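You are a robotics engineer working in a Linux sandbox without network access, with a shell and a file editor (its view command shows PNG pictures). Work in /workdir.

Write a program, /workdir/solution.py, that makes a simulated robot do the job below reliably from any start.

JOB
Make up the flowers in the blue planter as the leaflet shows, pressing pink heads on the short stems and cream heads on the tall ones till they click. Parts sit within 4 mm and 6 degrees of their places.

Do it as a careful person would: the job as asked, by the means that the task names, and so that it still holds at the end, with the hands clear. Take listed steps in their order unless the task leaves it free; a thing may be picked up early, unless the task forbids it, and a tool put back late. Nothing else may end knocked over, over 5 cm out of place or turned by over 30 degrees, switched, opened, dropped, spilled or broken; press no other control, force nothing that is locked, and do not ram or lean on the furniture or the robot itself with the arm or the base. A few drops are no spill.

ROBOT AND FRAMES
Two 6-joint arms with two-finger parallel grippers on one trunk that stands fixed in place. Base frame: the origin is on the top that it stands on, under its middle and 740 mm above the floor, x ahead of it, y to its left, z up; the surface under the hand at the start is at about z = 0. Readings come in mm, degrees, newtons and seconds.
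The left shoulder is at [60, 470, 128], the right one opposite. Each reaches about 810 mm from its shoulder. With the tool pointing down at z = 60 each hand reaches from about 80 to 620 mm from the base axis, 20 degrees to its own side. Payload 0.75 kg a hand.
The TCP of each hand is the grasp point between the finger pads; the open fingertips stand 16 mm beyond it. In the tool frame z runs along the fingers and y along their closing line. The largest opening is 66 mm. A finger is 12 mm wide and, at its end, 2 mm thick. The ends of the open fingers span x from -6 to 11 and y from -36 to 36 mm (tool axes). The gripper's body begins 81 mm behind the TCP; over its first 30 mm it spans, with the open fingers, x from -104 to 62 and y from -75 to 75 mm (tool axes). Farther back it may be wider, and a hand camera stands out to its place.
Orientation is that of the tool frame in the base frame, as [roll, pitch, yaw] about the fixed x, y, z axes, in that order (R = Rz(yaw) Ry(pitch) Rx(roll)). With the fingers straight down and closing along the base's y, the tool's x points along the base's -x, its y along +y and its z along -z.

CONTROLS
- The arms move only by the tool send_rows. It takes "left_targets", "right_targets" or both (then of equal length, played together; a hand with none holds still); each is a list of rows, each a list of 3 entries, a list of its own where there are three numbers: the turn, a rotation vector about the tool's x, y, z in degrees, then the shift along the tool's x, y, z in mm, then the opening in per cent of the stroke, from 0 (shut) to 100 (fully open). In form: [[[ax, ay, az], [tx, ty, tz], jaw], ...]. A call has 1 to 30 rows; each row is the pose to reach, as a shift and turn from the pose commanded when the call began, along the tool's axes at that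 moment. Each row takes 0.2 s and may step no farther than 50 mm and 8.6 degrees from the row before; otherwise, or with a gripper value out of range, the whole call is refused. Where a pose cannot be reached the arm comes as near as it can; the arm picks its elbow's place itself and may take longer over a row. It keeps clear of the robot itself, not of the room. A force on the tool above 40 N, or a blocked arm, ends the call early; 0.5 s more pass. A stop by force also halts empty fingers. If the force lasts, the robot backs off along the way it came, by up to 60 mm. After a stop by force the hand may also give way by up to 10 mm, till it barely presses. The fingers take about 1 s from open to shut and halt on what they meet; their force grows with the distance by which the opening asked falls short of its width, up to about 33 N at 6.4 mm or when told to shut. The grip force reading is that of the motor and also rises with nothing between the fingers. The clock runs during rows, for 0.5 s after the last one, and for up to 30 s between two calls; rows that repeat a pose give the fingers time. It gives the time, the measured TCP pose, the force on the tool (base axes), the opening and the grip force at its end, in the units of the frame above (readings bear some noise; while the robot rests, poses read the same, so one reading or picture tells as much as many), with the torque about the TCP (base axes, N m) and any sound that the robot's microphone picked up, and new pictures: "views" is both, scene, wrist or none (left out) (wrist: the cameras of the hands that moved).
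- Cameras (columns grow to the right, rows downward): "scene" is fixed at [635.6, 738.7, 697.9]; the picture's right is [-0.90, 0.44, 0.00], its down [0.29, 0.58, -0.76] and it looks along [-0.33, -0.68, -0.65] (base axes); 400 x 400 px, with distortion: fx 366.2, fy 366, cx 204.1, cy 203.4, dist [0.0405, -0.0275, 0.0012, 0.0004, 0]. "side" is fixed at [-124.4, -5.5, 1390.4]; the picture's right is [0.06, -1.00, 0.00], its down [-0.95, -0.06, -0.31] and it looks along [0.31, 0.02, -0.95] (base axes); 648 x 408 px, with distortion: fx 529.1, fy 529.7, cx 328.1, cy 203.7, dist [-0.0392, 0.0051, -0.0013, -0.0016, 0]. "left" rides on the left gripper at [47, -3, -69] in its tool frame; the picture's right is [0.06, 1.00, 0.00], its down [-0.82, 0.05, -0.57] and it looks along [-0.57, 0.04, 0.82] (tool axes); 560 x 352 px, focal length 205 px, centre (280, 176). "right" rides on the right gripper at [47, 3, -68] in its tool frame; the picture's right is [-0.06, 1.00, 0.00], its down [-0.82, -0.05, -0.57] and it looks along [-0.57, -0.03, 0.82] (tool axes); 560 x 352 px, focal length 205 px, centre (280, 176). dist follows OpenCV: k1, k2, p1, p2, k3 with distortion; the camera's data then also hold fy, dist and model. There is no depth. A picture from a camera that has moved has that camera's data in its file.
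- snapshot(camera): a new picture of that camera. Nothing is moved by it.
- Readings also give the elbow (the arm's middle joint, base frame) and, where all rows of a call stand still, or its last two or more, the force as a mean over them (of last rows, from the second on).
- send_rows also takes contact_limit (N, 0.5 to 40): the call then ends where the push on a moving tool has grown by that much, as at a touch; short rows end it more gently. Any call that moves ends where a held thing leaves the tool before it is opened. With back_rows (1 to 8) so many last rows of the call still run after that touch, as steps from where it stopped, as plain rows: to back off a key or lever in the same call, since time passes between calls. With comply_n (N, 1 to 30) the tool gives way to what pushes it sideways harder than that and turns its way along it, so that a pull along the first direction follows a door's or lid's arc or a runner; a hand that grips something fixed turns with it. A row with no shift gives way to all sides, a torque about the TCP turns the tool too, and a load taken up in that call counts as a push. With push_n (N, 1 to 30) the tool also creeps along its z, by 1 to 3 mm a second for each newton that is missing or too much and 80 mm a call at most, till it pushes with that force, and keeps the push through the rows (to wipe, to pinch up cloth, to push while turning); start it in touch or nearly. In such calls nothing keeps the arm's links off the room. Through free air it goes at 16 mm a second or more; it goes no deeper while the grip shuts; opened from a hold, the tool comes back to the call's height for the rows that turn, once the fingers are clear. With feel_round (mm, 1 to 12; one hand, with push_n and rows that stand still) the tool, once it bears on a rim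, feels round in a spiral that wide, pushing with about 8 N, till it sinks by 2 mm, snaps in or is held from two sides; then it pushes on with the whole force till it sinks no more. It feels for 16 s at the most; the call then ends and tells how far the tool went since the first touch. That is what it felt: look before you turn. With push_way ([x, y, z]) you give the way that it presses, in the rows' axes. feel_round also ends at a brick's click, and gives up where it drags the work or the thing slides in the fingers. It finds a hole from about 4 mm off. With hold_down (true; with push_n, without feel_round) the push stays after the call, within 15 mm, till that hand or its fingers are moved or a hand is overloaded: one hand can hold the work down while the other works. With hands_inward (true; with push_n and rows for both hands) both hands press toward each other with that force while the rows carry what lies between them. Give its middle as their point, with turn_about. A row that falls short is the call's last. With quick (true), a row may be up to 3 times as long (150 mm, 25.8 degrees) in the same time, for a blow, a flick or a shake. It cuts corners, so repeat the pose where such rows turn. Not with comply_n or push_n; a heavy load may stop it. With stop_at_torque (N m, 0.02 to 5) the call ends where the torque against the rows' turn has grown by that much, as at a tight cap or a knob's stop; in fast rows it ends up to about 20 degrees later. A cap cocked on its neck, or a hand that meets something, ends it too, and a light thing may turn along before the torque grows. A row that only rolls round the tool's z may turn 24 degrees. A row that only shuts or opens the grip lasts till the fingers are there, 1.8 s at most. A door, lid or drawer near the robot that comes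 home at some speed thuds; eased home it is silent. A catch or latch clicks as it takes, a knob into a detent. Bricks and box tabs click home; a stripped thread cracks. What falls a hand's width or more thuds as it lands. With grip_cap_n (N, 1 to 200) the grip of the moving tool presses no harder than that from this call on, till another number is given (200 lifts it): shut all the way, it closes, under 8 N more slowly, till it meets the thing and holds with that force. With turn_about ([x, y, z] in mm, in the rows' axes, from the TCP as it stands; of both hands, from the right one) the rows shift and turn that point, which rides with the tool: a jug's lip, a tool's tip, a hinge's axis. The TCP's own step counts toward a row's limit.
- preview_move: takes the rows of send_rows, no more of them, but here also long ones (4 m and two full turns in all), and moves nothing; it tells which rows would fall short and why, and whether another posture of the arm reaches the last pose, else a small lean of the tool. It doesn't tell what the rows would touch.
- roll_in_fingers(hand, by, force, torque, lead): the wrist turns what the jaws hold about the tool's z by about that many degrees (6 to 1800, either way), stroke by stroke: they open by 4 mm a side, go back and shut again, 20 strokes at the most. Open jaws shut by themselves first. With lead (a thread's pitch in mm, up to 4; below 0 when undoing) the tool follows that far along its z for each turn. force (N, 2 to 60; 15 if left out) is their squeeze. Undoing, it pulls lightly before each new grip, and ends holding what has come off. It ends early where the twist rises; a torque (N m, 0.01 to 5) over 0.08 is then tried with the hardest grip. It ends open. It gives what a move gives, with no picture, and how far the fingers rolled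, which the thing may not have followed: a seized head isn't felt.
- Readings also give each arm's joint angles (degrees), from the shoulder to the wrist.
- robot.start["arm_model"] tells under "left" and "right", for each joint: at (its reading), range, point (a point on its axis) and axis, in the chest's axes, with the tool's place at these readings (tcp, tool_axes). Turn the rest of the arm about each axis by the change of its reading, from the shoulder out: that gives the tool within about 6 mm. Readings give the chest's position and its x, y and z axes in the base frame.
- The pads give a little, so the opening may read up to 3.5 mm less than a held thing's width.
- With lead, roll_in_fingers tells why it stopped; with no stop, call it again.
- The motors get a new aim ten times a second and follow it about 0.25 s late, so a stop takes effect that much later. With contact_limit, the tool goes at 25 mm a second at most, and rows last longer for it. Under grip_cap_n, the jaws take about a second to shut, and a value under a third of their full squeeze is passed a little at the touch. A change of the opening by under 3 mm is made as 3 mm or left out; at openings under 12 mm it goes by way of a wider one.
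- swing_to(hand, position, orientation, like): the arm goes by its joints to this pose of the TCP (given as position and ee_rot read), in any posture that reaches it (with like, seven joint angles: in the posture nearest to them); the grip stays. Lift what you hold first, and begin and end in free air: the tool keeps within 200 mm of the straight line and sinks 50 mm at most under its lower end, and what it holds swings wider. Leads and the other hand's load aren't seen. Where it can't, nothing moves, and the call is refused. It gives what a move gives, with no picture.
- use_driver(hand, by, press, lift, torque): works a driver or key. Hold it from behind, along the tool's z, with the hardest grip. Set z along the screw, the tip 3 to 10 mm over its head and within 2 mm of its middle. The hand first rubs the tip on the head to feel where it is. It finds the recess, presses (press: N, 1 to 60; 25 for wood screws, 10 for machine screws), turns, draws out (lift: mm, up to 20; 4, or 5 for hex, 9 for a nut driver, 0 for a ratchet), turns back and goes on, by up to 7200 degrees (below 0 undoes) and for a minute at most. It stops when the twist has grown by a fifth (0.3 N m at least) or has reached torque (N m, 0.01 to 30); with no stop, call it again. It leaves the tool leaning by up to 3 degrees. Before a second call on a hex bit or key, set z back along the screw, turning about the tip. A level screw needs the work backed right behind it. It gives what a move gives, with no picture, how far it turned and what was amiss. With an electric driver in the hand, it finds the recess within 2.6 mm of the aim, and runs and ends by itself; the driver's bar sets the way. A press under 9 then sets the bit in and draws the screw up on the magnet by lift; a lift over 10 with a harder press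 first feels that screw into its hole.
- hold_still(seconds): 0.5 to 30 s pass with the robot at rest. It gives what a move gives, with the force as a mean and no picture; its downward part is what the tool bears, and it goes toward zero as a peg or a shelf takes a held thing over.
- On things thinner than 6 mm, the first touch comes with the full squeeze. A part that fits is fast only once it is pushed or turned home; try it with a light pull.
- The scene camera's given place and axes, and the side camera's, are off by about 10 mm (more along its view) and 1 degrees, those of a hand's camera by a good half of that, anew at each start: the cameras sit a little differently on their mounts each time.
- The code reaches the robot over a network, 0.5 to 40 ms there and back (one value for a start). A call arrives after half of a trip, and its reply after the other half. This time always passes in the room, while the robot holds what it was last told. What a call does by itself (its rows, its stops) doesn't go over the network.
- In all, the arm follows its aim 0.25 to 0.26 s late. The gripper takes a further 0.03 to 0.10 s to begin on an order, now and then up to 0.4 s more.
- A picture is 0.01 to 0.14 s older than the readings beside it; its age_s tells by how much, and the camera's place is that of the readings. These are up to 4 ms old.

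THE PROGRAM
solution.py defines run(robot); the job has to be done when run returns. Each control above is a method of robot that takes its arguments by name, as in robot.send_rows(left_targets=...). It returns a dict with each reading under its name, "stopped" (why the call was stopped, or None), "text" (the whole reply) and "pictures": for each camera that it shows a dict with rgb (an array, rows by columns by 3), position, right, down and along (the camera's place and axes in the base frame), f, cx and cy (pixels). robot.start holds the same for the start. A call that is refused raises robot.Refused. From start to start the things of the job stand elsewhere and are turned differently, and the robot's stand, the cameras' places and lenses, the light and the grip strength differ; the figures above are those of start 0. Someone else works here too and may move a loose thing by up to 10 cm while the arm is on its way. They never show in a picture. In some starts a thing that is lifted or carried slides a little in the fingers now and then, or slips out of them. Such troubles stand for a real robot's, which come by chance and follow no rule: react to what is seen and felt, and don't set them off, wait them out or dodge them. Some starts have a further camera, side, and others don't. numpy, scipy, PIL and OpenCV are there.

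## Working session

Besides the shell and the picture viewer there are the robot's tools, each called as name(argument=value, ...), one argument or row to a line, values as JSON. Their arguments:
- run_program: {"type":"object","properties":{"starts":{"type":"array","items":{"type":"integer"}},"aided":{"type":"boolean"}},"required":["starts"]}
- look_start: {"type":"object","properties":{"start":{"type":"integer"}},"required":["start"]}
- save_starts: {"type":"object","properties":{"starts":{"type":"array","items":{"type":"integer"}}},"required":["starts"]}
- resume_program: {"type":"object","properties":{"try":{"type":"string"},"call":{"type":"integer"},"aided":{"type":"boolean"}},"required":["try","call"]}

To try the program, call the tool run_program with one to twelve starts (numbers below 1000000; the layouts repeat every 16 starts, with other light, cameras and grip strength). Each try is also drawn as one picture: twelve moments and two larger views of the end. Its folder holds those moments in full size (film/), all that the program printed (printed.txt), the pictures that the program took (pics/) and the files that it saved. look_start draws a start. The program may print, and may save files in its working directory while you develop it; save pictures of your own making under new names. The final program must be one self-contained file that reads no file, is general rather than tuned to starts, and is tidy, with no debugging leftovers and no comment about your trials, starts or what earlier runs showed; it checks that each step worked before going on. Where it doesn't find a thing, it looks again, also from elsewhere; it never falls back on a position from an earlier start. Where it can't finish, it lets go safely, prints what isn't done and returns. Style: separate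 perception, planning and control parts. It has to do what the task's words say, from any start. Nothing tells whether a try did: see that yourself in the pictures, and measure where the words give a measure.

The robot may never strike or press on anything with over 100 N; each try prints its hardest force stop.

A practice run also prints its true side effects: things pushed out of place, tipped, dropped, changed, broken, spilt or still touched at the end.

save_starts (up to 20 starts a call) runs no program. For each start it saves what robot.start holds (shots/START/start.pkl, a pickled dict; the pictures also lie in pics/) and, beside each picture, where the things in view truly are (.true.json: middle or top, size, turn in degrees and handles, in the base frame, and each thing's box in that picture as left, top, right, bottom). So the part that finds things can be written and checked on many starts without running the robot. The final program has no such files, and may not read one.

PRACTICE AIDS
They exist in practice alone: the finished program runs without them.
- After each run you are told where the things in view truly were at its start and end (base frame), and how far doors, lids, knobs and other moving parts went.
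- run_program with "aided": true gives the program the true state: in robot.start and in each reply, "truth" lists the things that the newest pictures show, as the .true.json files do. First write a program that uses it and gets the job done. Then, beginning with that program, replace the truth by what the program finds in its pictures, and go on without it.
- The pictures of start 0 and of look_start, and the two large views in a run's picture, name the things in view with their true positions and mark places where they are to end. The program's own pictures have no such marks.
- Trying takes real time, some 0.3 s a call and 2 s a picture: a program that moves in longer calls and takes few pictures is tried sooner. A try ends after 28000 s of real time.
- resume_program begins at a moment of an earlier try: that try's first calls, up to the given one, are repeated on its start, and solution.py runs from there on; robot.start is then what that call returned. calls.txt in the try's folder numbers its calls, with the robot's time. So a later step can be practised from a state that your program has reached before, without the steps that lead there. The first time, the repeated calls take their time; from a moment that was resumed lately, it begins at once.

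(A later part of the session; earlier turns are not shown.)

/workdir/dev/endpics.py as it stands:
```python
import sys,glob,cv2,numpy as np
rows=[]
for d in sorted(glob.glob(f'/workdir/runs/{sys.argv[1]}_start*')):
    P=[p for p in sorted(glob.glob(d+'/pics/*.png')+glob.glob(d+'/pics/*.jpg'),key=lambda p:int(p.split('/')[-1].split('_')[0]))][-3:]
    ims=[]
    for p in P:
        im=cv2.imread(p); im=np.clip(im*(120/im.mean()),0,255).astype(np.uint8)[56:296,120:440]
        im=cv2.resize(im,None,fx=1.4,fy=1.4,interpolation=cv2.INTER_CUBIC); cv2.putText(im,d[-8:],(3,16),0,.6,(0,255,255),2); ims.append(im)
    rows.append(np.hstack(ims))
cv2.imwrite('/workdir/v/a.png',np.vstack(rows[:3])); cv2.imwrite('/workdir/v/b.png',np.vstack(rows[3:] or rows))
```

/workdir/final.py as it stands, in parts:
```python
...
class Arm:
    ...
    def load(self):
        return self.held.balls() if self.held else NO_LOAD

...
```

View /workdir/v/a.png

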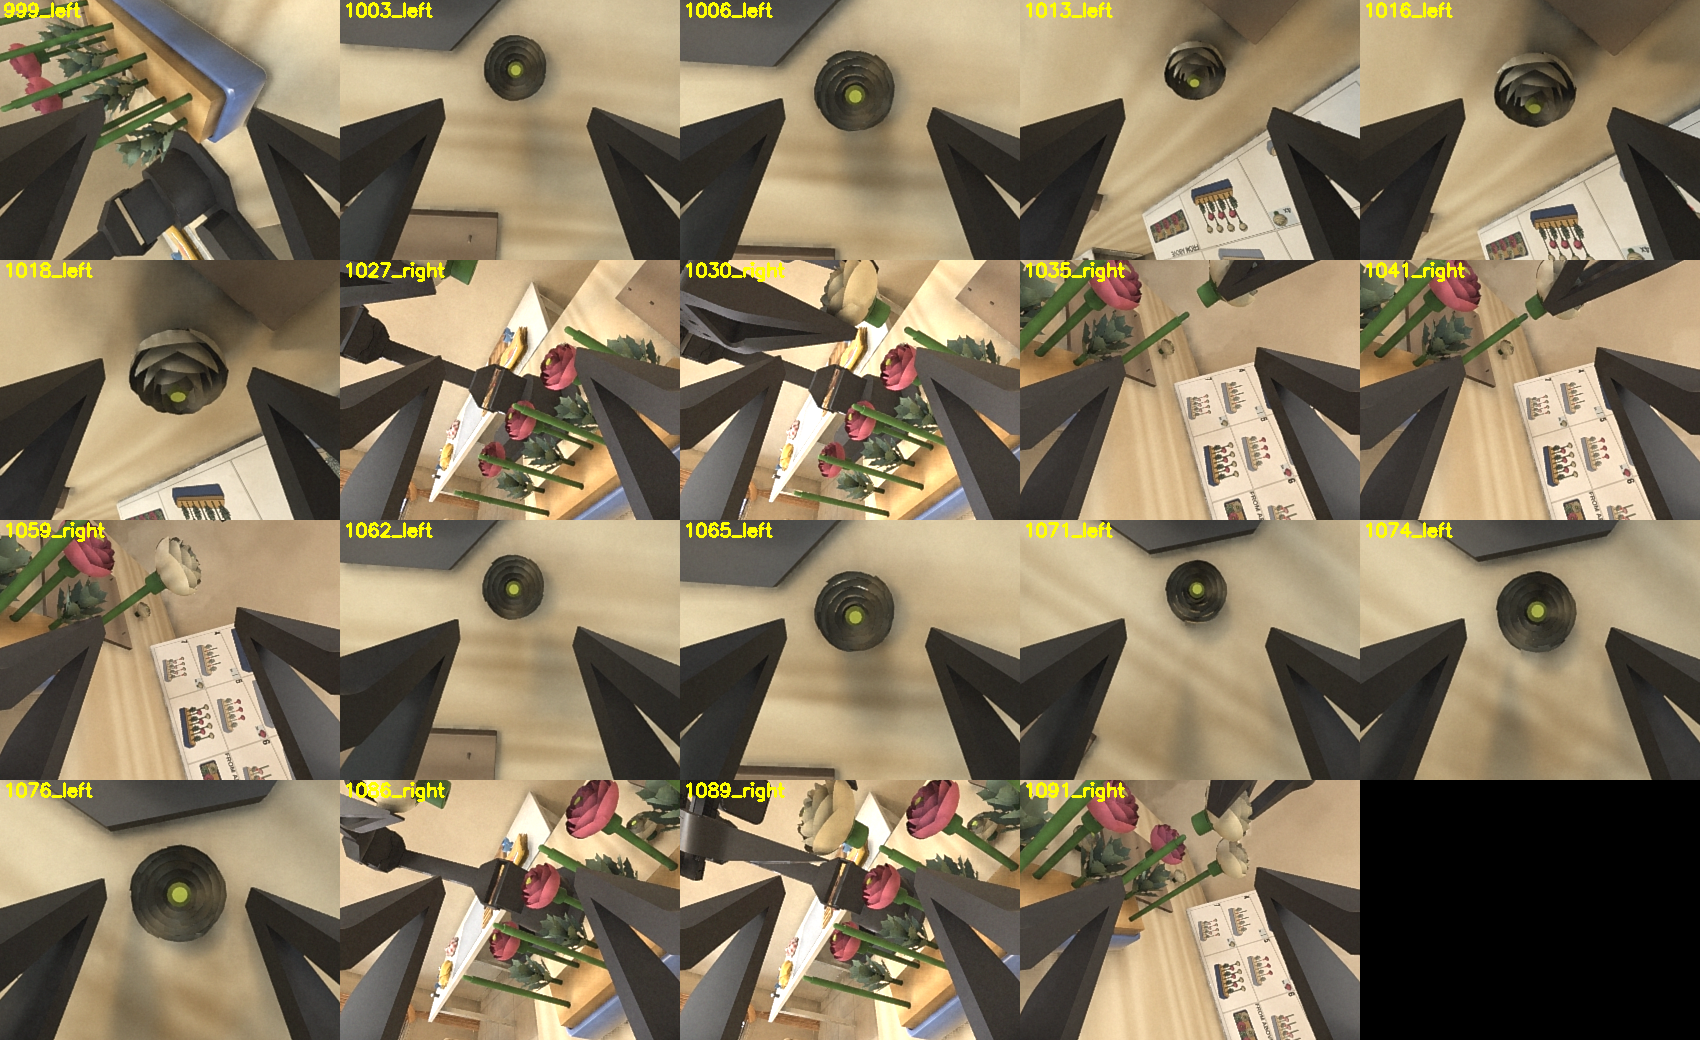

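```bash
cd /workdir && for r in runs/*; do n=${r##*start}; if [ $((n % 16)) -eq 5 ] && [ -f $r/out.txt ]; then echo $r; grep -B0 " ! " $r/out.txt | grep -v heard | cut -c1-260 | tail -8; grep "PICK.*head" $r/out.txt | cut -c1-80; fi; done; echo; cat runs/04[1239]*/out.txt runs/050*/out.txt runs/03[12]*/out.txt | grep " ! " | grep -v "'heard': 'snap'" | sed 's/^[0-9]* *! //; s/[0-9.]\+/N/g' | cut -c1-130 | sort | uniq -c | sort -rn | head -14
```

```text
runs/015_start5
runs/031_start21
--
--
--
963    ! send_rows {'right hand out of reach, approached as far as the arm can': "row 7 (row 7: the arm can't take that pose from this posture; short by 9.0 mm and 1.0 degrees)"}
--
971    ! send_rows {'left hand out of reach, approached as far as the arm can': "row 3 (row 3: the arm would meet the robot's body; short by 5.0 mm and 0.0 degrees)"}
--
--
449 PICK pink head [404. 615.  20.] left 0.1 0.2  
502 PICK pink head [199. 389.  20.] left 0.2 0.3  
602 PICK pink head [454. 412.  30.] left 0.8 0.8  
863 PICK cream head [271. 403.  20.] left 0 0.1  
914 PICK cream head [470. 308.  20.] left 0.3 0.4  
962 PICK cream head [177. 560.  20.] left 0.3 0.4  
974 PICK cream head [177. 560.  21.] left 0.4 0.4  
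1023 PICK cream head [564. 468.  20.] left 0.5 0.6  
runs/039_start70005
--
--
733    ! send_rows {'left hand out of reach, approached as far as the arm can': "row 1 (row 1: the arm would meet the robot's body; short by 3.0 mm and 0.0 degrees)"}
--
--
--
--
--
491 PICK pink head [404. 615.  21.] left 0.1 0.2  
595 PICK pink head [199. 388.  20.] left 0.2 0.6  
625 PICK pink head [455. 412.  31.] left 0.7 0.8  
720 PICK pink head [200. 388.  20.] left 0.2 0.6  
1008 PICK cream head [274. 404.  20.] left 0 0.1  
1116 PICK cream head [470. 308.  21.] left 0.3 0.4  
1237 PICK cream head [176. 560.  20.] left 0.3 0.4  
1348 PICK cream head [564. 467.  22.] left 0.7 0.8  
runs/040_start70005
876    ! send_rows {'right hand out of reach, approached as far as the arm can': "row 11 (row 11: the arm can't take that pose from this posture; short by 13.0 mm and 1.0 degrees)"}
--
885    ! send_rows {'left hand out of reach, approached as far as the arm can': "row 2 (row 2: the arm would meet the robot's body; short by 5.0 mm and 0.0 degrees)"}
--
--
--
--
--
472 PICK pink head [404. 614.  20.] left 0.1 0.2  
560 PICK pink head [199. 388.  20.] left 0.2 0.7  
590 PICK pink head [455. 411.  31.] left 0.8 0.8  
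703 PICK pink head [200. 388.  20.] left 7.2 12.5  relay
824 PICK pink head [230.  -0.  20.] left 0.5 0.5  
875 PICK pink head [200. 388.  20.] left 0.5 0.6  
888 PICK pink head [200. 388.  22.] left 1.9 1.9  
1155 PICK cream head [272. 403.  20.] left 0 0.1  
1244 PICK cream head [470. 308.  21.] left 0.3 0.4  
1471 PICK cream head [163. 628.  21.] left 0 0.1  
1479 PICK cream head [564. 467.  21.] left 0.7 0.8  
1532 PICK cream head [162. 621.  19.] left 1.7 2.1  
1622 PICK cream head [233. -30.  22.] right 0.2 4.5  
runs/043_start70005

     18 send_rows {'stopped': 'stopped in row N (left hand): it sank and bears again, or is held from two sides; the commanded pose is now
      9 send_rows {'right hand out of reach, approached as far as the arm can': "row N (row N: the arm can't take that pose from this post
      8 send_rows {'stopped': 'stopped in row N (right hand): it sank and bears again, or is held from two sides; the commanded pose is no
      5 send_rows {'left hand out of reach, approached as far as the arm can': "row N (row N: the arm can't take that pose from this postu
      5 send_rows {'heard': 'thud'}
      4 send_rows {'the right tool went since the first touch': [-N, -N, -N]}
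      4 send_rows {'the left tool went since the first touch': [-N, N, -N]}
      4 send_rows {'stopped': 'stopped in row N (left hand): the force on the tool passed its limit at N N (the readings are from after th
      3 send_rows {'the right tool went since the first touch': [N, -N, -N]}
      2 send_rows {'stopped': 'stopped in row N (left hand): the held thing left the tool; the commanded pose is now the measured one'}
      1 send_rows {'the right tool went since the first touch': [N, N, -N]}
      1 send_rows {'the right tool went since the first touch': [-N, N, -N]}
      1 send_rows {'the left tool went since the first touch': [N, N, -N]}
      1 send_rows {'the left tool went since the first touch': [-N, -N, -N]}
```

```bash
cd /workdir && grep -H -B3 -A2 "thud" runs/04[1239]*/out.txt runs/050*/out.txt runs/03[12]*/out.txt | grep -v "creep\|move \|  off" | cut -c6-150 | head -30; echo; grep "swing_to\|hold" runs/052_start90019/calls.txt | tr '\n' ';'; ls runs/052_start90019/pics | grep png | sort -n | awk -F_ '$1>720 && $1<1080' | sed 's/.png//; s/_left/L/; s/_right/R/' | tr '\n' ' '
```

```text
041_start5011/out.txt:567    ! send_rows {'heard': 'thud'}
041_start5011/out.txt-568 PICK short stem [ 230. -276.   56.] right 0 0.3  

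041_start5012/out.txt:450    ! send_rows {'heard': 'thud'}
041_start5012/out.txt-450 PICK short stem [140. 152.  56.] left 0 0.1  

041_start5020/out.txt:461    ! send_rows {'heard': 'thud'}
041_start5020/out.txt-462 PICK short stem [ 309. -309.   72.] right 0 0.5  

041_start5023/out.txt:570    ! send_rows {'heard': 'thud'}
041_start5023/out.txt-571 PICK short stem [ 407. -219.   72.] right 0.2 0.3  

032_start27/out.txt-443 confirm pink head 0.97 116 [0.52 0.07 0.78] [ 1.6 -0.9  0. ]
032_start27/out.txt:445    ! send_rows {'heard': 'thud'}
032_start27/out.txt-446 confirm pink head 0 148 [0. 0. 0.] [0. 0. 0.]
032_start27/out.txt-448 SETBACK the pink head is not where it was

1 0.8 s swing_to;3 3.1 s swing_to;150 271.0 s swing_to;763 1242.4 s swing_to;792 1308.3 s swing_to;861 1436.7 s swing_to;895 1515.6 s swing_to;721L 723L 733R 736R 739R 746R 766R 769R 772R 775R 786L 791L 825L 830L 855L 860L 879L 882R 885R 887R 898L 902L 927L 933L 961L 965L 987L 991R 994R 996R 1008L 1012L 1031L 1035R 1038R 1040R 1053L 1057L 1076L 1079L 
```

```bash
cd /workdir && python - <<'EOF'
import cv2,numpy as np,json
ims=[]
for n in (786,791,825,830,855,860,898,902,927,933,961,965):
    im=cv2.imread(f'runs/052_start90019/pics/{n}_left.png'); J=json.load(open(f'runs/052_start90019/pics/{n}_left.json'))
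    im=np.clip(im*(120/im.mean()),0,255).astype(np.uint8)[20:220,170:390]; im=cv2.resize(im,None,fx=1.9,fy=1.9,interpolation=cv2.INTER_CUBIC)
    cv2.putText(im,f"{n} {np.round(J['position']).astype(int)}",(3,16),0,.55,(0,255,255),2); ims.append(im)
cv2.imwrite('v/a.png',np.vstack([np.hstack(ims[i:i+4]) for i in (0,4,8)]))
EOF
grep -c "did not go into its hole" runs/04[68]*/printed.txt runs/05[12]*/printed.txt | sed 's/runs.//; s/.printed.txt//; s/_start/:/' | tr '\n' ' '
```

```text
046:90000:0 046:90001:0 046:90002:1 046:90003:0 046:90004:0 046:90005:0 048:90006:0 048:90007:1 048:90008:0 048:90009:0 048:90010:0 048:90011:0 051:90012:0 051:90013:0 051:90014:0 051:90015:0 051:90016:1 051:90017:0 052:90018:1 052:90019:4 052:90020:0 052:90021:0 052:90022:0 052:90023:0 
```

View /workdir/v/a.png

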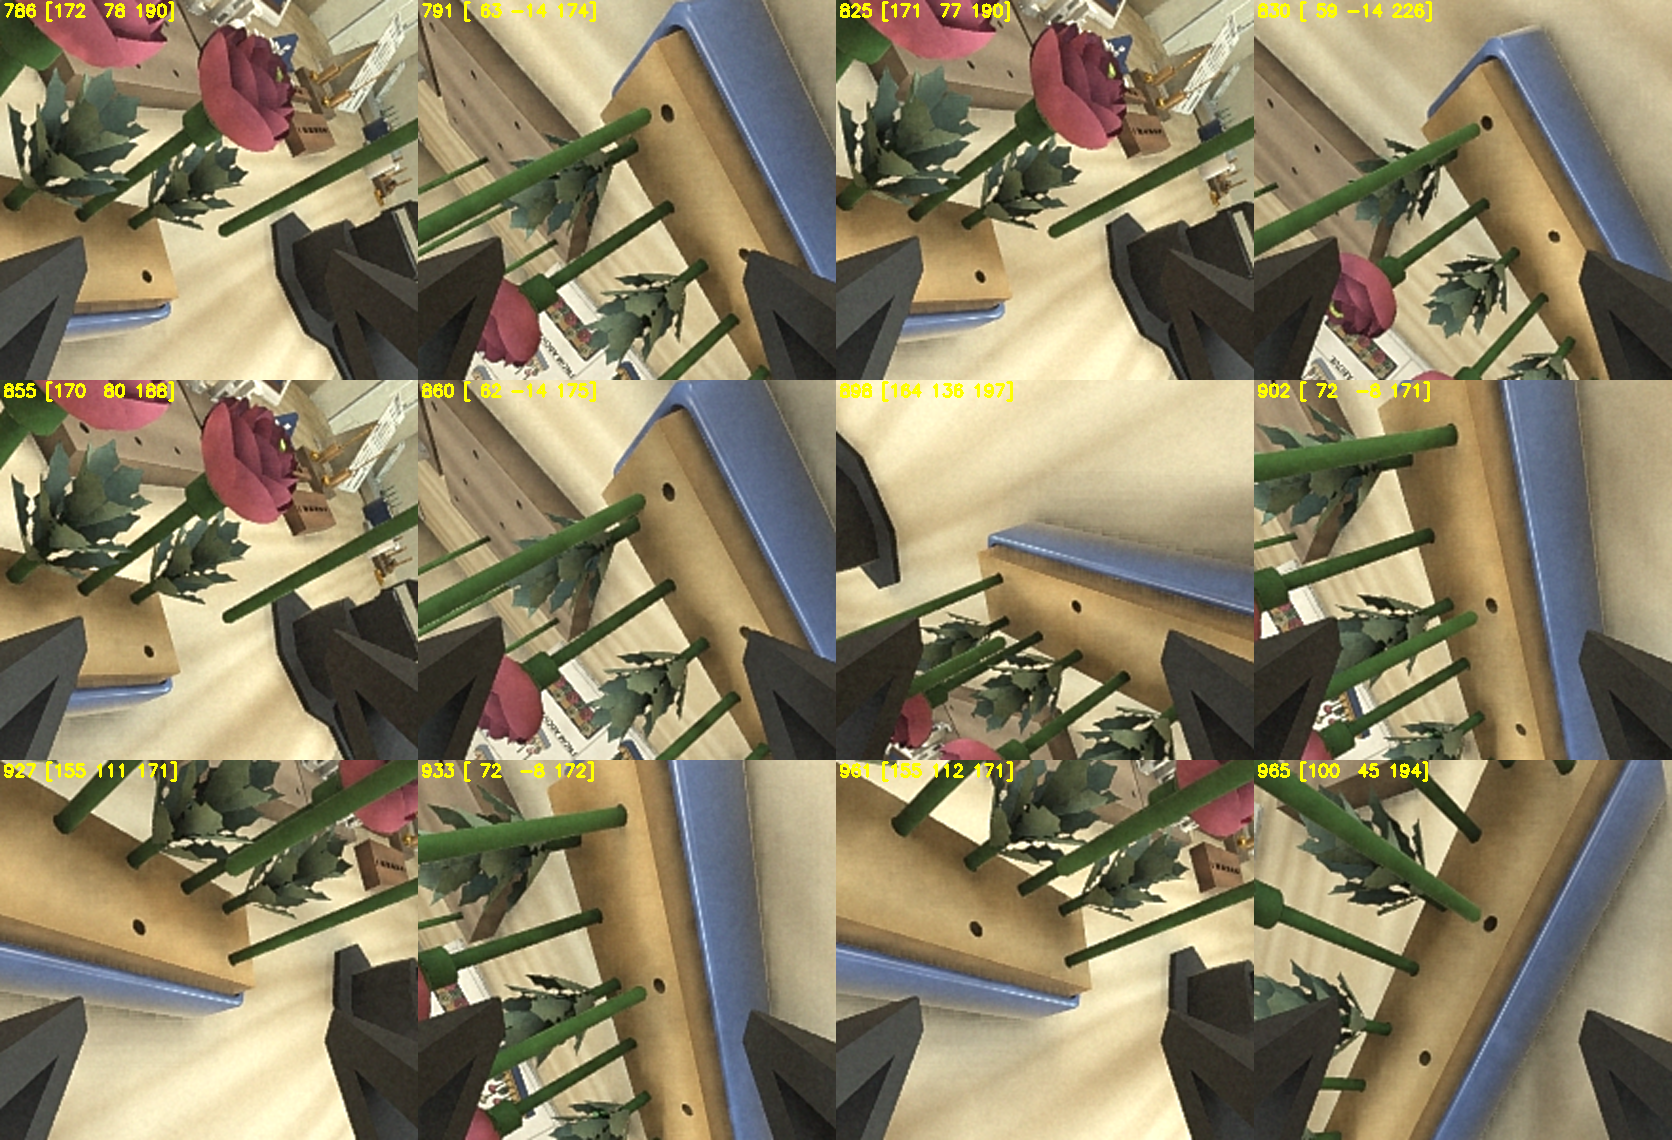

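run_program(
  starts=[90024,90025,90026,90027,130,261,1444,7777],
)

```text
start 90024: the program ran to its end; ended at 1532 s after 986 calls; force stops 0; side effects: none; picture: runs/053_start90024/film.png
truly, at the start (base frame, mm): blue stoneware planter middle [125.0, 56.0, 22.0], turned 84.0 degrees; drilled oak block middle [385.0, 20.0, 25.0], turned -90.0 degrees; leaf sprig middle [508.0, -329.0, 26.0], turned -179.0 degrees; leaf sprig middle [273.0, 3.0, 26.0], turned -143.0 degrees; leaf sprig middle [101.0, -265.0, 26.0], turned -24.0 degrees; leaf sprig middle [472.0, -139.0, 26.0], turned 175.0 degrees; short flower stem middle [355.0, -204.0, 73.0], turned -90.0 degrees; short flower stem middle [355.0, -270.0, 73.0], turned -90.0 degrees; short flower stem middle [355.0, -336.0, 73.0], turned -90.0 degrees; tall flower stem middle [413.0, -173.0, 97.0], turned -90.0 degrees; tall flower stem middle [413.0, -239.0, 97.0], turned -90.0 degrees; tall flower stem middle [413.0, -305.0, 97.0], turned -90.0 degrees; tall flower stem middle [413.0, -371.0, 97.0], turned -90.0 degrees; pink flower head middle [283.0, 109.0, 20.0], turned -7.0 degrees; pink flower head middle [217.0, 373.0, 20.0], turned 19.0 degrees; pink flower head middle [345.0, 277.0, 30.0], turned -33.0 degrees
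truly, at the end (base frame, mm): blue stoneware planter middle [125.0, 55.0, 22.0], turned 84.0 degrees; drilled oak block middle [125.0, 55.0, 33.0], turned -97.0 degrees; leaf sprig middle [105.0, 22.0, 69.0], turned -135.0 degrees; leaf sprig middle [120.0, 161.0, 69.0], turned 34.0 degrees; leaf sprig middle [113.0, 92.0, 69.0], turned 168.0 degrees; leaf sprig middle [97.0, -48.0, 69.0], turned -142.0 degrees; short flower stem middle [101.0, -13.0, 75.0], turned -14.0 degrees; short flower stem middle [109.0, 57.0, 75.0], turned -24.0 degrees; short flower stem middle [117.0, 126.0, 75.0], turned -47.0 degrees; tall flower stem middle [129.0, -53.0, 99.0], turned -51.0 degrees; tall flower stem middle [135.0, 19.0, 99.0], turned -55.0 degrees; tall flower stem middle [144.0, 88.0, 99.0], turned -19.0 degrees; tall flower stem middle [151.0, 156.0, 99.0], turned 9.0 degrees; pink flower head middle [109.0, 57.0, 153.0], turned -29.0 degrees; pink flower head middle [117.0, 126.0, 153.0], turned 88.0 degrees; pink flower head middle [101.0, -13.0, 153.0], turned -84.0 degrees
The arrangement is made up.

start 90025: the program ran to its end; ended at 1569 s after 990 calls; force stops 0; side effects: none; picture: runs/053_start90025/film.png
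truly, at the start (base frame, mm): blue stoneware planter middle [334.0, 116.0, 22.0], turned -91.0 degrees; drilled oak block middle [435.0, 120.0, 25.0], turned -90.0 degrees; leaf sprig middle [142.0, -148.0, 26.0], turned 35.0 degrees; leaf sprig middle [600.0, -238.0, 26.0], turned -21.0 degrees; leaf sprig middle [514.0, -14.0, 25.0], turned -143.0 degrees; leaf sprig middle [221.0, -257.0, 26.0], turned 104.0 degrees; short flower stem middle [405.0, -104.0, 73.0], turned -90.0 degrees; short flower stem middle [405.0, -170.0, 73.0], turned -90.0 degrees; short flower stem middle [405.0, -236.0, 73.0], turned -90.0 degrees; tall flower stem middle [463.0, -74.0, 97.0], turned -90.0 degrees; tall flower stem middle [463.0, -140.0, 97.0], turned -90.0 degrees; tall flower stem middle [463.0, -206.0, 97.0], turned -90.0 degrees; tall flower stem middle [463.0, -271.0, 97.0], turned -90.0 degrees; pink flower head middle [244.0, 194.0, 20.0], turned 75.0 degrees; pink flower head middle [393.0, 388.0, 30.0], turned 76.0 degrees; pink flower head middle [422.0, 486.0, 30.0], turned -3.0 degrees
truly, at the end (base frame, mm): blue stoneware planter middle [334.0, 116.0, 22.0], turned -91.0 degrees; drilled oak block middle [334.0, 117.0, 33.0], turned -91.0 degrees; leaf sprig middle [318.0, 153.0, 69.0], turned 154.0 degrees; leaf sprig middle [316.0, 12.0, 69.0], turned 74.0 degrees; leaf sprig middle [319.0, 222.0, 69.0], turned 93.0 degrees; leaf sprig middle [317.0, 82.0, 69.0], turned 144.0 degrees; short flower stem middle [319.0, 187.0, 75.0], turned -47.0 degrees; short flower stem middle [317.0, 48.0, 75.0], turned -49.0 degrees; short flower stem middle [317.0, 117.0, 75.0], turned -102.0 degrees; tall flower stem middle [352.0, 222.0, 99.0], turned -68.0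 degrees; tall flower stem middle [347.0, 13.0, 99.0], turned -26.0 degrees; tall flower stem middle [348.0, 82.0, 99.0], turned -38.0 degrees; tall flower stem middle [350.0, 152.0, 99.0], turned -97.0 degrees; pink flower head middle [319.0, 187.0, 153.0], turned 13.0 degrees; pink flower head middle [316.0, 117.0, 153.0], turned 43.0 degrees; pink flower head middle [317.0, 48.0, 153.0], turned -63.0 degrees
The arrangement is made up.

start 90026: the program ran to its end; ended at 1735 s after 1105 calls; force stops 0; side effects: none; picture: runs/053_start90026/film.png
truly, at the start (base frame, mm): blue stoneware planter middle [143.0, 5.0, 22.0], turned 79.0 degrees; drilled oak block middle [382.0, 10.0, 25.0], turned 139.0 degrees; leaf sprig middle [514.0, -350.0, 26.0], turned -7.0 degrees; leaf sprig middle [478.0, -239.0, 25.0], turned 178.0 degrees; leaf sprig middle [173.0, -264.0, 26.0], turned 153.0 degrees; leaf sprig middle [288.0, -379.0, 55.0], turned -18.0 degrees; short flower stem middle [355.0, -204.0, 73.0], turned -90.0 degrees; short flower stem middle [355.0, -270.0, 73.0], turned -90.0 degrees; short flower stem middle [355.0, -336.0, 73.0], turned -90.0 degrees; tall flower stem middle [413.0, -174.0, 97.0], turned -90.0 degrees; tall flower stem middle [413.0, -240.0, 97.0], turned -90.0 degrees; tall flower stem middle [413.0, -306.0, 97.0], turned -90.0 degrees; tall flower stem middle [413.0, -371.0, 97.0], turned -90.0 degrees; pink flower head middle [94.0, 194.0, 20.0], turned -26.0 degrees; pink flower head middle [86.0, 294.0, 20.0], turned 144.0 degrees; pink flower head middle [516.0, 395.0, 20.0], turned 65.0 degrees
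truly, at the end (base frame, mm): blue stoneware planter middle [142.0, 8.0, 22.0], turned 78.0 degrees; drilled oak block middle [143.0, 9.0, 33.0], turned 78.0 degrees; leaf sprig middle [166.0, 40.0, 69.0], turned -120.0 degrees; leaf sprig middle [180.0, 109.0, 69.0], turned 179.0 degrees; leaf sprig middle [137.0, -97.0, 69.0], turned 95.0 degrees; leaf sprig middle [152.0, -28.0, 69.0], turned 66.0 degrees; short flower stem middle [173.0, 74.0, 75.0], turned -32.0 degrees; short flower stem middle [158.0, 6.0, 75.0], turned -25.0 degrees; short flower stem middle [145.0, -63.0, 75.0], turned -1.0 degrees; tall flower stem middle [149.0, 117.0, 99.0], turned -56.0 degrees; tall flower stem middle [136.0, 48.0, 99.0], turned -26.0 degrees; tall flower stem middle [119.0, -20.0, 99.0], turned -26.0 degrees; tall flower stem middle [106.0, -89.0, 99.0], turned -26.0 degrees; pink flower head middle [159.0, 6.0, 153.0], turned -22.0 degrees; pink flower head middle [145.0, -63.0, 153.0], turned -62.0 degrees; pink flower head middle [173.0, 74.0, 153.0], turned -6.0 degrees
sprig: the sprig is not to be seen in the fingers
sprig: the sprig is not to be seen in the fingers
The arrangement is made up.

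start 90027: the program ran to its end; ended at 1845 s after 1122 calls; force stops 0; side effects: none; picture: runs/053_start90027/film.png
truly, at the start (base frame, mm): blue stoneware planter middle [165.0, 59.0, 22.0], turned 84.0 degrees; drilled oak block middle [423.0, -33.0, 25.0], turned -89.0 degrees; leaf sprig middle [288.0, -106.0, 26.0], turned 155.0 degrees; leaf sprig middle [530.0, 2.0, 26.0], turned 154.0 degrees; leaf sprig middle [165.0, -336.0, 26.0], turned 11.0 degrees; leaf sprig middle [525.0, -311.0, 26.0], turned -172.0 degrees; short flower stem middle [405.0, -254.0, 73.0], turned -90.0 degrees; short flower stem middle [405.0, -320.0, 73.0], turned -90.0 degrees; short flower stem middle [405.0, -386.0, 73.0], turned -90.0 degrees; tall flower stem middle [463.0, -223.0, 97.0], turned -90.0 degrees; tall flower stem middle [463.0, -289.0, 97.0], turned -90.0 degrees; tall flower stem middle [463.0, -355.0, 97.0], turned -90.0 degrees; tall flower stem middle [463.0, -421.0, 97.0], turned -90.0 degrees; pink flower head middle [531.0, 231.0, 20.0], turned -113.0 degrees; pink flower head middle [534.0, 134.0, 20.0], turned 67.0 degrees; pink flower head middle [234.0, 394.0, 20.0], turned -92.0 degrees
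truly, at the end (base frame, mm): blue stoneware planter middle [165.0, 58.0, 22.0], turned 85.0 degrees; drilled oak block middle [165.0, 60.0, 33.0], turned 85.0 degrees; leaf sprig middle [177.0, 23.0, 69.0], turned 43.0 degrees; leaf sprig middle [184.0, 93.0, 69.0], turned -43.0 degrees; leaf sprig middle [171.0, -47.0, 69.0], turned -106.0 degrees; leaf sprig middle [191.0, 162.0, 69.0], turned -170.0 degrees; short flower stem middle [187.0, 129.0, 75.0], turned -21.0 degrees; short flower stem middle [181.0, 58.0, 75.0], turned -57.0 degrees; short flower stem middle [174.0, -12.0, 75.0], turned -13.0 degrees; tall flower stem middle [158.0, 167.0, 99.0], turned -96.0 degrees; tall flower stem middle [153.0, 97.0, 99.0], turned -22.0 degrees; tall flower stem middle [146.0, 26.0, 99.0], turned -78.0 degrees; tall flower stem middle [139.0, -42.0, 99.0], turned -23.0 degrees; pink flower head middle [181.0, 58.0, 153.0], turned -178.0 degrees; pink flower head middle [186.0, 130.0, 153.0], turned -14.0 degrees; pink flower head middle [175.0, -12.0, 153.0], turned -69.0 degrees
sprig: the sprig is not where it was
short stem: the short stem has slipped in the fingers
pink head: the pink head missed its stem
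tall stem: the tall stem has slipped in the fingers
tall stem: the tall stem has slipped in the fingers
tall stem: the tall stem has slipped in the fingers
The arrangement is made up.

start 130: the program ran to its end; ended at 1908 s after 1162 calls; force stops 0; side effects: none; picture: runs/053_start130/film.png
truly, at the start (base frame, mm): blue stoneware planter middle [167.0, 45.0, 22.0], turned -87.0 degrees; drilled oak block middle [353.0, 16.0, 25.0], turned -100.0 degrees; leaf sprig middle [214.0, -149.0, 26.0], turned -129.0 degrees; leaf sprig middle [480.0, -115.0, 26.0], turned 37.0 degrees; leaf sprig middle [471.0, -235.0, 26.0], turned -176.0 degrees; leaf sprig middle [98.0, -268.0, 26.0], turned 133.0 degrees; short flower stem middle [355.0, -204.0, 73.0], turned -90.0 degrees; short flower stem middle [355.0, -270.0, 73.0], turned -90.0 degrees; short flower stem middle [355.0, -336.0, 73.0], turned -90.0 degrees; tall flower stem middle [413.0, -173.0, 97.0], turned -90.0 degrees; tall flower stem middle [413.0, -239.0, 97.0], turned -90.0 degrees; tall flower stem middle [413.0, -305.0, 97.0], turned -90.0 degrees; tall flower stem middle [413.0, -371.0, 97.0], turned -90.0 degrees; pink flower head middle [427.0, 197.0, 30.0], turned -161.0 degrees; pink flower head middle [174.0, 237.0, 20.0], turned 160.0 degrees; pink flower head middle [544.0, 297.0, 20.0], turned -82.0 degrees
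truly, at the end (base frame, mm): blue stoneware planter middle [167.0, 45.0, 22.0], turned -87.0 degrees; drilled oak block middle [168.0, 44.0, 33.0], turned -87.0 degrees; leaf sprig middle [150.0, 78.0, 69.0], turned -72.0 degrees; leaf sprig middle [154.0, 9.0, 69.0], turned 138.0 degrees; leaf sprig middle [158.0, -62.0, 69.0], turned 97.0 degrees; leaf sprig middle [146.0, 148.0, 69.0], turned -162.0 degrees; short flower stem middle [156.0, -26.0, 75.0], turned -42.0 degrees; short flower stem middle [152.0, 43.0, 75.0], turned -12.0 degrees; short flower stem middle [148.0, 113.0, 75.0], turned -42.0 degrees; tall flower stem middle [189.0, -61.0, 99.0], turned -57.0 degrees; tall flower stem middle [185.0, 11.0, 99.0], turned -42.0 degrees; tall flower stem middle [181.0, 81.0, 99.0], turned -24.0 degrees; tall flower stem middle [178.0, 150.0, 99.0], turned 18.0 degrees; pink flower head middle [152.0, 44.0, 153.0], turned 163.0 degrees; pink flower head middle [148.0, 113.0, 153.0], turned 148.0 degrees; pink flower head middle [156.0, -26.0, 153.0], turned -93.0 degrees
short stem: the short stem did not go into its hole
pink head: the pink head missed its stem
cream head: the cream head missed its stem
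The arrangement is made up.

start 261: the program ran to its end; ended at 2140 s after 1205 calls; force stops 0; side effects: none; picture: runs/053_start261/film.png
truly, at the start (base frame, mm): blue stoneware planter middle [185.0, 256.0, 22.0], turned 7.0 degrees; drilled oak block middle [462.0, 142.0, 25.0], turned 117.0 degrees; leaf sprig middle [275.0, 102.0, 26.0], turned 119.0 degrees; leaf sprig middle [598.0, -139.0, 26.0], turned -63.0 degrees; leaf sprig middle [168.0, -146.0, 26.0], turned 46.0 degrees; leaf sprig middle [320.0, -168.0, 55.0], turned -63.0 degrees; short flower stem middle [405.0, -54.0, 73.0], turned -90.0 degrees; short flower stem middle [405.0, -120.0, 73.0], turned -90.0 degrees; short flower stem middle [405.0, -186.0, 73.0], turned -90.0 degrees; tall flower stem middle [463.0, -24.0, 97.0], turned -90.0 degrees; tall flower stem middle [463.0, -90.0, 97.0], turned -90.0 degrees; tall flower stem middle [463.0, -156.0, 97.0], turned -90.0 degrees; tall flower stem middle [463.0, -221.0, 97.0], turned -90.0 degrees; pink flower head middle [195.0, 391.0, 20.0], turned 174.0 degrees; pink flower head middle [450.0, 416.0, 30.0], turned -82.0 degrees; pink flower head middle [398.0, 618.0, 20.0], turned 7.0 degrees
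truly, at the end (base frame, mm): blue stoneware planter middle [186.0, 256.0, 22.0], turned 7.0 degrees; drilled oak block middle [184.0, 257.0, 33.0], turned -173.0 degrees; leaf sprig middle [287.0, 286.0, 69.0], turned 155.0 degrees; leaf sprig middle [79.0, 259.0, 69.0], turned 175.0 degrees; leaf sprig middle [217.0, 277.0, 69.0], turned -162.0 degrees; leaf sprig middle [148.0, 268.0, 69.0], turned -54.0 degrees; short flower stem middle [252.0, 282.0, 75.0], turned -70.0 degrees; short flower stem middle [183.0, 273.0, 75.0], turned -146.0 degrees; short flower stem middle [113.0, 264.0, 75.0], turned 23.0 degrees; tall flower stem middle [291.0, 254.0, 99.0], turned -74.0 degrees; tall flower stem middle [222.0, 245.0, 99.0], turned -98.0 degrees; tall flower stem middle [83.0, 228.0, 99.0], turned 10.0 degrees; tall flower stem middle [152.0, 236.0, 99.0], turned -38.0 degrees; pink flower head middle [114.0, 264.0, 153.0], turned -67.0 degrees; pink flower head middle [183.0, 273.0, 153.0], turned -120.0 degrees; pink flower head middle [252.0, 281.0, 153.0], turned -108.0 degrees
pink head: the pink head missed its stem
pink head: the fingers did not get round the pink head
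pink head: the fingers did not get round the pink head
pink head: the fingers did not get round the pink head
cream head: the cream head is not where it was
cream head: the cream head missed its stem
The arrangement is made up.

start 1444: the program ran to its end; ended at 1645 s after 1005 calls; force stops 0; side effects: none; picture: runs/053_start1444/film.png
truly, at the start (base frame, mm): blue stoneware planter middle [285.0, 270.0, 22.0], turned -90.0 degrees; drilled oak block middle [506.0, 255.0, 25.0], turned -99.0 degrees; leaf sprig middle [385.0, 179.0, 26.0], turned 56.0 degrees; leaf sprig middle [558.0, -7.0, 26.0], turned -91.0 degrees; leaf sprig middle [567.0, -106.0, 26.0], turned -25.0 degrees; leaf sprig middle [168.0, -145.0, 26.0], turned -164.0 degrees; short flower stem middle [405.0, 46.0, 73.0], turned -90.0 degrees; short flower stem middle [405.0, -20.0, 73.0], turned -90.0 degrees; short flower stem middle [405.0, -86.0, 73.0], turned -90.0 degrees; tall flower stem middle [463.0, 76.0, 97.0], turned -90.0 degrees; tall flower stem middle [463.0, 10.0, 97.0], turned -90.0 degrees; tall flower stem middle [463.0, -56.0, 97.0], turned -90.0 degrees; tall flower stem middle [463.0, -121.0, 97.0], turned -90.0 degrees; pink flower head middle [474.0, 531.0, 30.0], turned -10.0 degrees; pink flower head middle [405.0, 511.0, 30.0], turned -59.0 degrees; pink flower head middle [539.0, 604.0, 20.0], turned 24.0 degrees
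truly, at the end (base frame, mm): blue stoneware planter middle [285.0, 270.0, 22.0], turned -90.0 degrees; drilled oak block middle [285.0, 271.0, 33.0], turned -90.0 degrees; leaf sprig middle [269.0, 306.0, 69.0], turned 154.0 degrees; leaf sprig middle [269.0, 166.0, 69.0], turned -50.0 degrees; leaf sprig middle [269.0, 236.0, 69.0], turned 177.0 degrees; leaf sprig middle [270.0, 376.0, 69.0], turned -18.0 degrees; short flower stem middle [270.0, 341.0, 75.0], turned -75.0 degrees; short flower stem middle [270.0, 271.0, 75.0], turned -91.0 degrees; short flower stem middle [270.0, 201.0, 75.0], turned -76.0 degrees; tall flower stem middle [302.0, 376.0, 99.0], turned -68.0 degrees; tall flower stem middle [300.0, 308.0, 99.0], turned -69.0 degrees; tall flower stem middle [301.0, 237.0, 99.0], turned -66.0 degrees; tall flower stem middle [302.0, 168.0, 99.0], turned -51.0 degrees; pink flower head middle [270.0, 341.0, 153.0], turned -24.0 degrees; pink flower head middle [270.0, 271.0, 153.0], turned 135.0 degrees; pink flower head middle [270.0, 201.0, 153.0], turned -52.0 degrees
The arrangement is made up.

start 7777: the program ran to its end; ended at 1736 s after 1052 calls; force stops 0; side effects: none; picture: runs/053_start7777/film.png
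truly, at the start (base frame, mm): blue stoneware planter middle [227.0, 124.0, 22.0], turned -101.0 degrees; drilled oak block middle [474.0, 70.0, 25.0], turned -112.0 degrees; leaf sprig middle [394.0, -316.0, 39.0], turned 54.0 degrees; leaf sprig middle [116.0, -206.0, 26.0], turned -99.0 degrees; leaf sprig middle [324.0, -160.0, 26.0], turned 100.0 degrees; leaf sprig middle [733.0, -204.0, 16.0], turned -90.0 degrees; short flower stem middle [458.0, -134.0, 73.0], turned -89.0 degrees; short flower stem middle [459.0, -200.0, 73.0], turned -89.0 degrees; short flower stem middle [460.0, -265.0, 73.0], turned -89.0 degrees; tall flower stem middle [515.0, -102.0, 97.0], turned -89.0 degrees; tall flower stem middle [516.0, -168.0, 97.0], turned -89.0 degrees; tall flower stem middle [517.0, -234.0, 97.0], turned -89.0 degrees; tall flower stem middle [519.0, -299.0, 97.0], turned -89.0 degrees; pink flower head middle [336.0, 120.0, 20.0], turned -105.0 degrees; pink flower head middle [237.0, 563.0, 20.0], turned 61.0 degrees; pink flower head middle [319.0, 411.0, 30.0], turned 21.0 degrees
truly, at the end (base frame, mm): blue stoneware planter middle [227.0, 124.0, 22.0], turned -101.0 degrees; drilled oak block middle [227.0, 124.0, 33.0], turned -101.0 degrees; leaf sprig middle [204.0, 93.0, 69.0], turned 154.0 degrees; leaf sprig middle [218.0, 161.0, 69.0], turned -130.0 degrees; leaf sprig middle [231.0, 229.0, 69.0], turned -176.0 degrees; leaf sprig middle [190.0, 23.0, 69.0], turned -160.0 degrees; short flower stem middle [197.0, 58.0, 75.0], turned -56.0 degrees; short flower stem middle [211.0, 127.0, 75.0], turned -41.0 degrees; short flower stem middle [225.0, 195.0, 75.0], turned -93.0 degrees; tall flower stem middle [263.0, 222.0, 99.0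], turned -122.0 degrees; tall flower stem middle [223.0, 16.0, 99.0], turned -56.0 degrees; tall flower stem middle [236.0, 85.0, 99.0], turned -50.0 degrees; tall flower stem middle [249.0, 153.0, 99.0], turned 4.0 degrees; pink flower head middle [195.0, 58.0, 153.0], turned -56.0 degrees; pink flower head middle [224.0, 194.0, 153.0], turned 5.0 degrees; pink flower head middle [211.0, 126.0, 153.0], turned -20.0 degrees
sprig: the sprig is not where it was
sprig: the right arm has no free way
sprig: the right arm has no free way
sprig: the right arm has no free way
sprig: the right arm has no free way
sprig: the right arm has no free way
sprig: the right arm has no free way
sprig: the right arm has no free way
sprig: the right arm has no free way
sprig: the right arm has no free way
sprig: the right arm has no free way
sprig: the right arm has no free way
sprig: the right arm has no free way
sprig: the right arm has no free way
sprig: the right arm has no free way
sprig: the right arm has no free way
sprig: the right arm has no free way
sprig: the right arm has no free way
sprig: the right arm has no free way
sprig: the right arm has no free way
short stem: the right arm has no free way
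short stem: the right arm has no free way
short stem: the right arm has no free way
The arrangement is made up.
```

```bash
cd /workdir && cmp solution.py bak/cand_v5.py && echo same && ls runs | tail -12 && cd dev && python endpics.py 053 && cat ../runs/053_start7777/printed.txt | head -120
```

```text
same
052_start90020
052_start90021
052_start90022
052_start90023
053_start130
053_start1444
053_start261
053_start7777
053_start90024
053_start90025
053_start90026
053_start90027
sprig: the sprig is not where it was
sprig: the right arm has no free way
sprig: the right arm has no free way
sprig: the right arm has no free way
sprig: the right arm has no free way
sprig: the right arm has no free way
sprig: the right arm has no free way
sprig: the right arm has no free way
sprig: the right arm has no free way
sprig: the right arm has no free way
sprig: the right arm has no free way
sprig: the right arm has no free way
sprig: the right arm has no free way
sprig: the right arm has no free way
sprig: the right arm has no free way
sprig: the right arm has no free way
sprig: the right arm has no free way
sprig: the right arm has no free way
sprig: the right arm has no free way
sprig: the right arm has no free way
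short stem: the right arm has no free way
short stem: the right arm has no free way
short stem: the right arm has no free way
The arrangement is made up.
```

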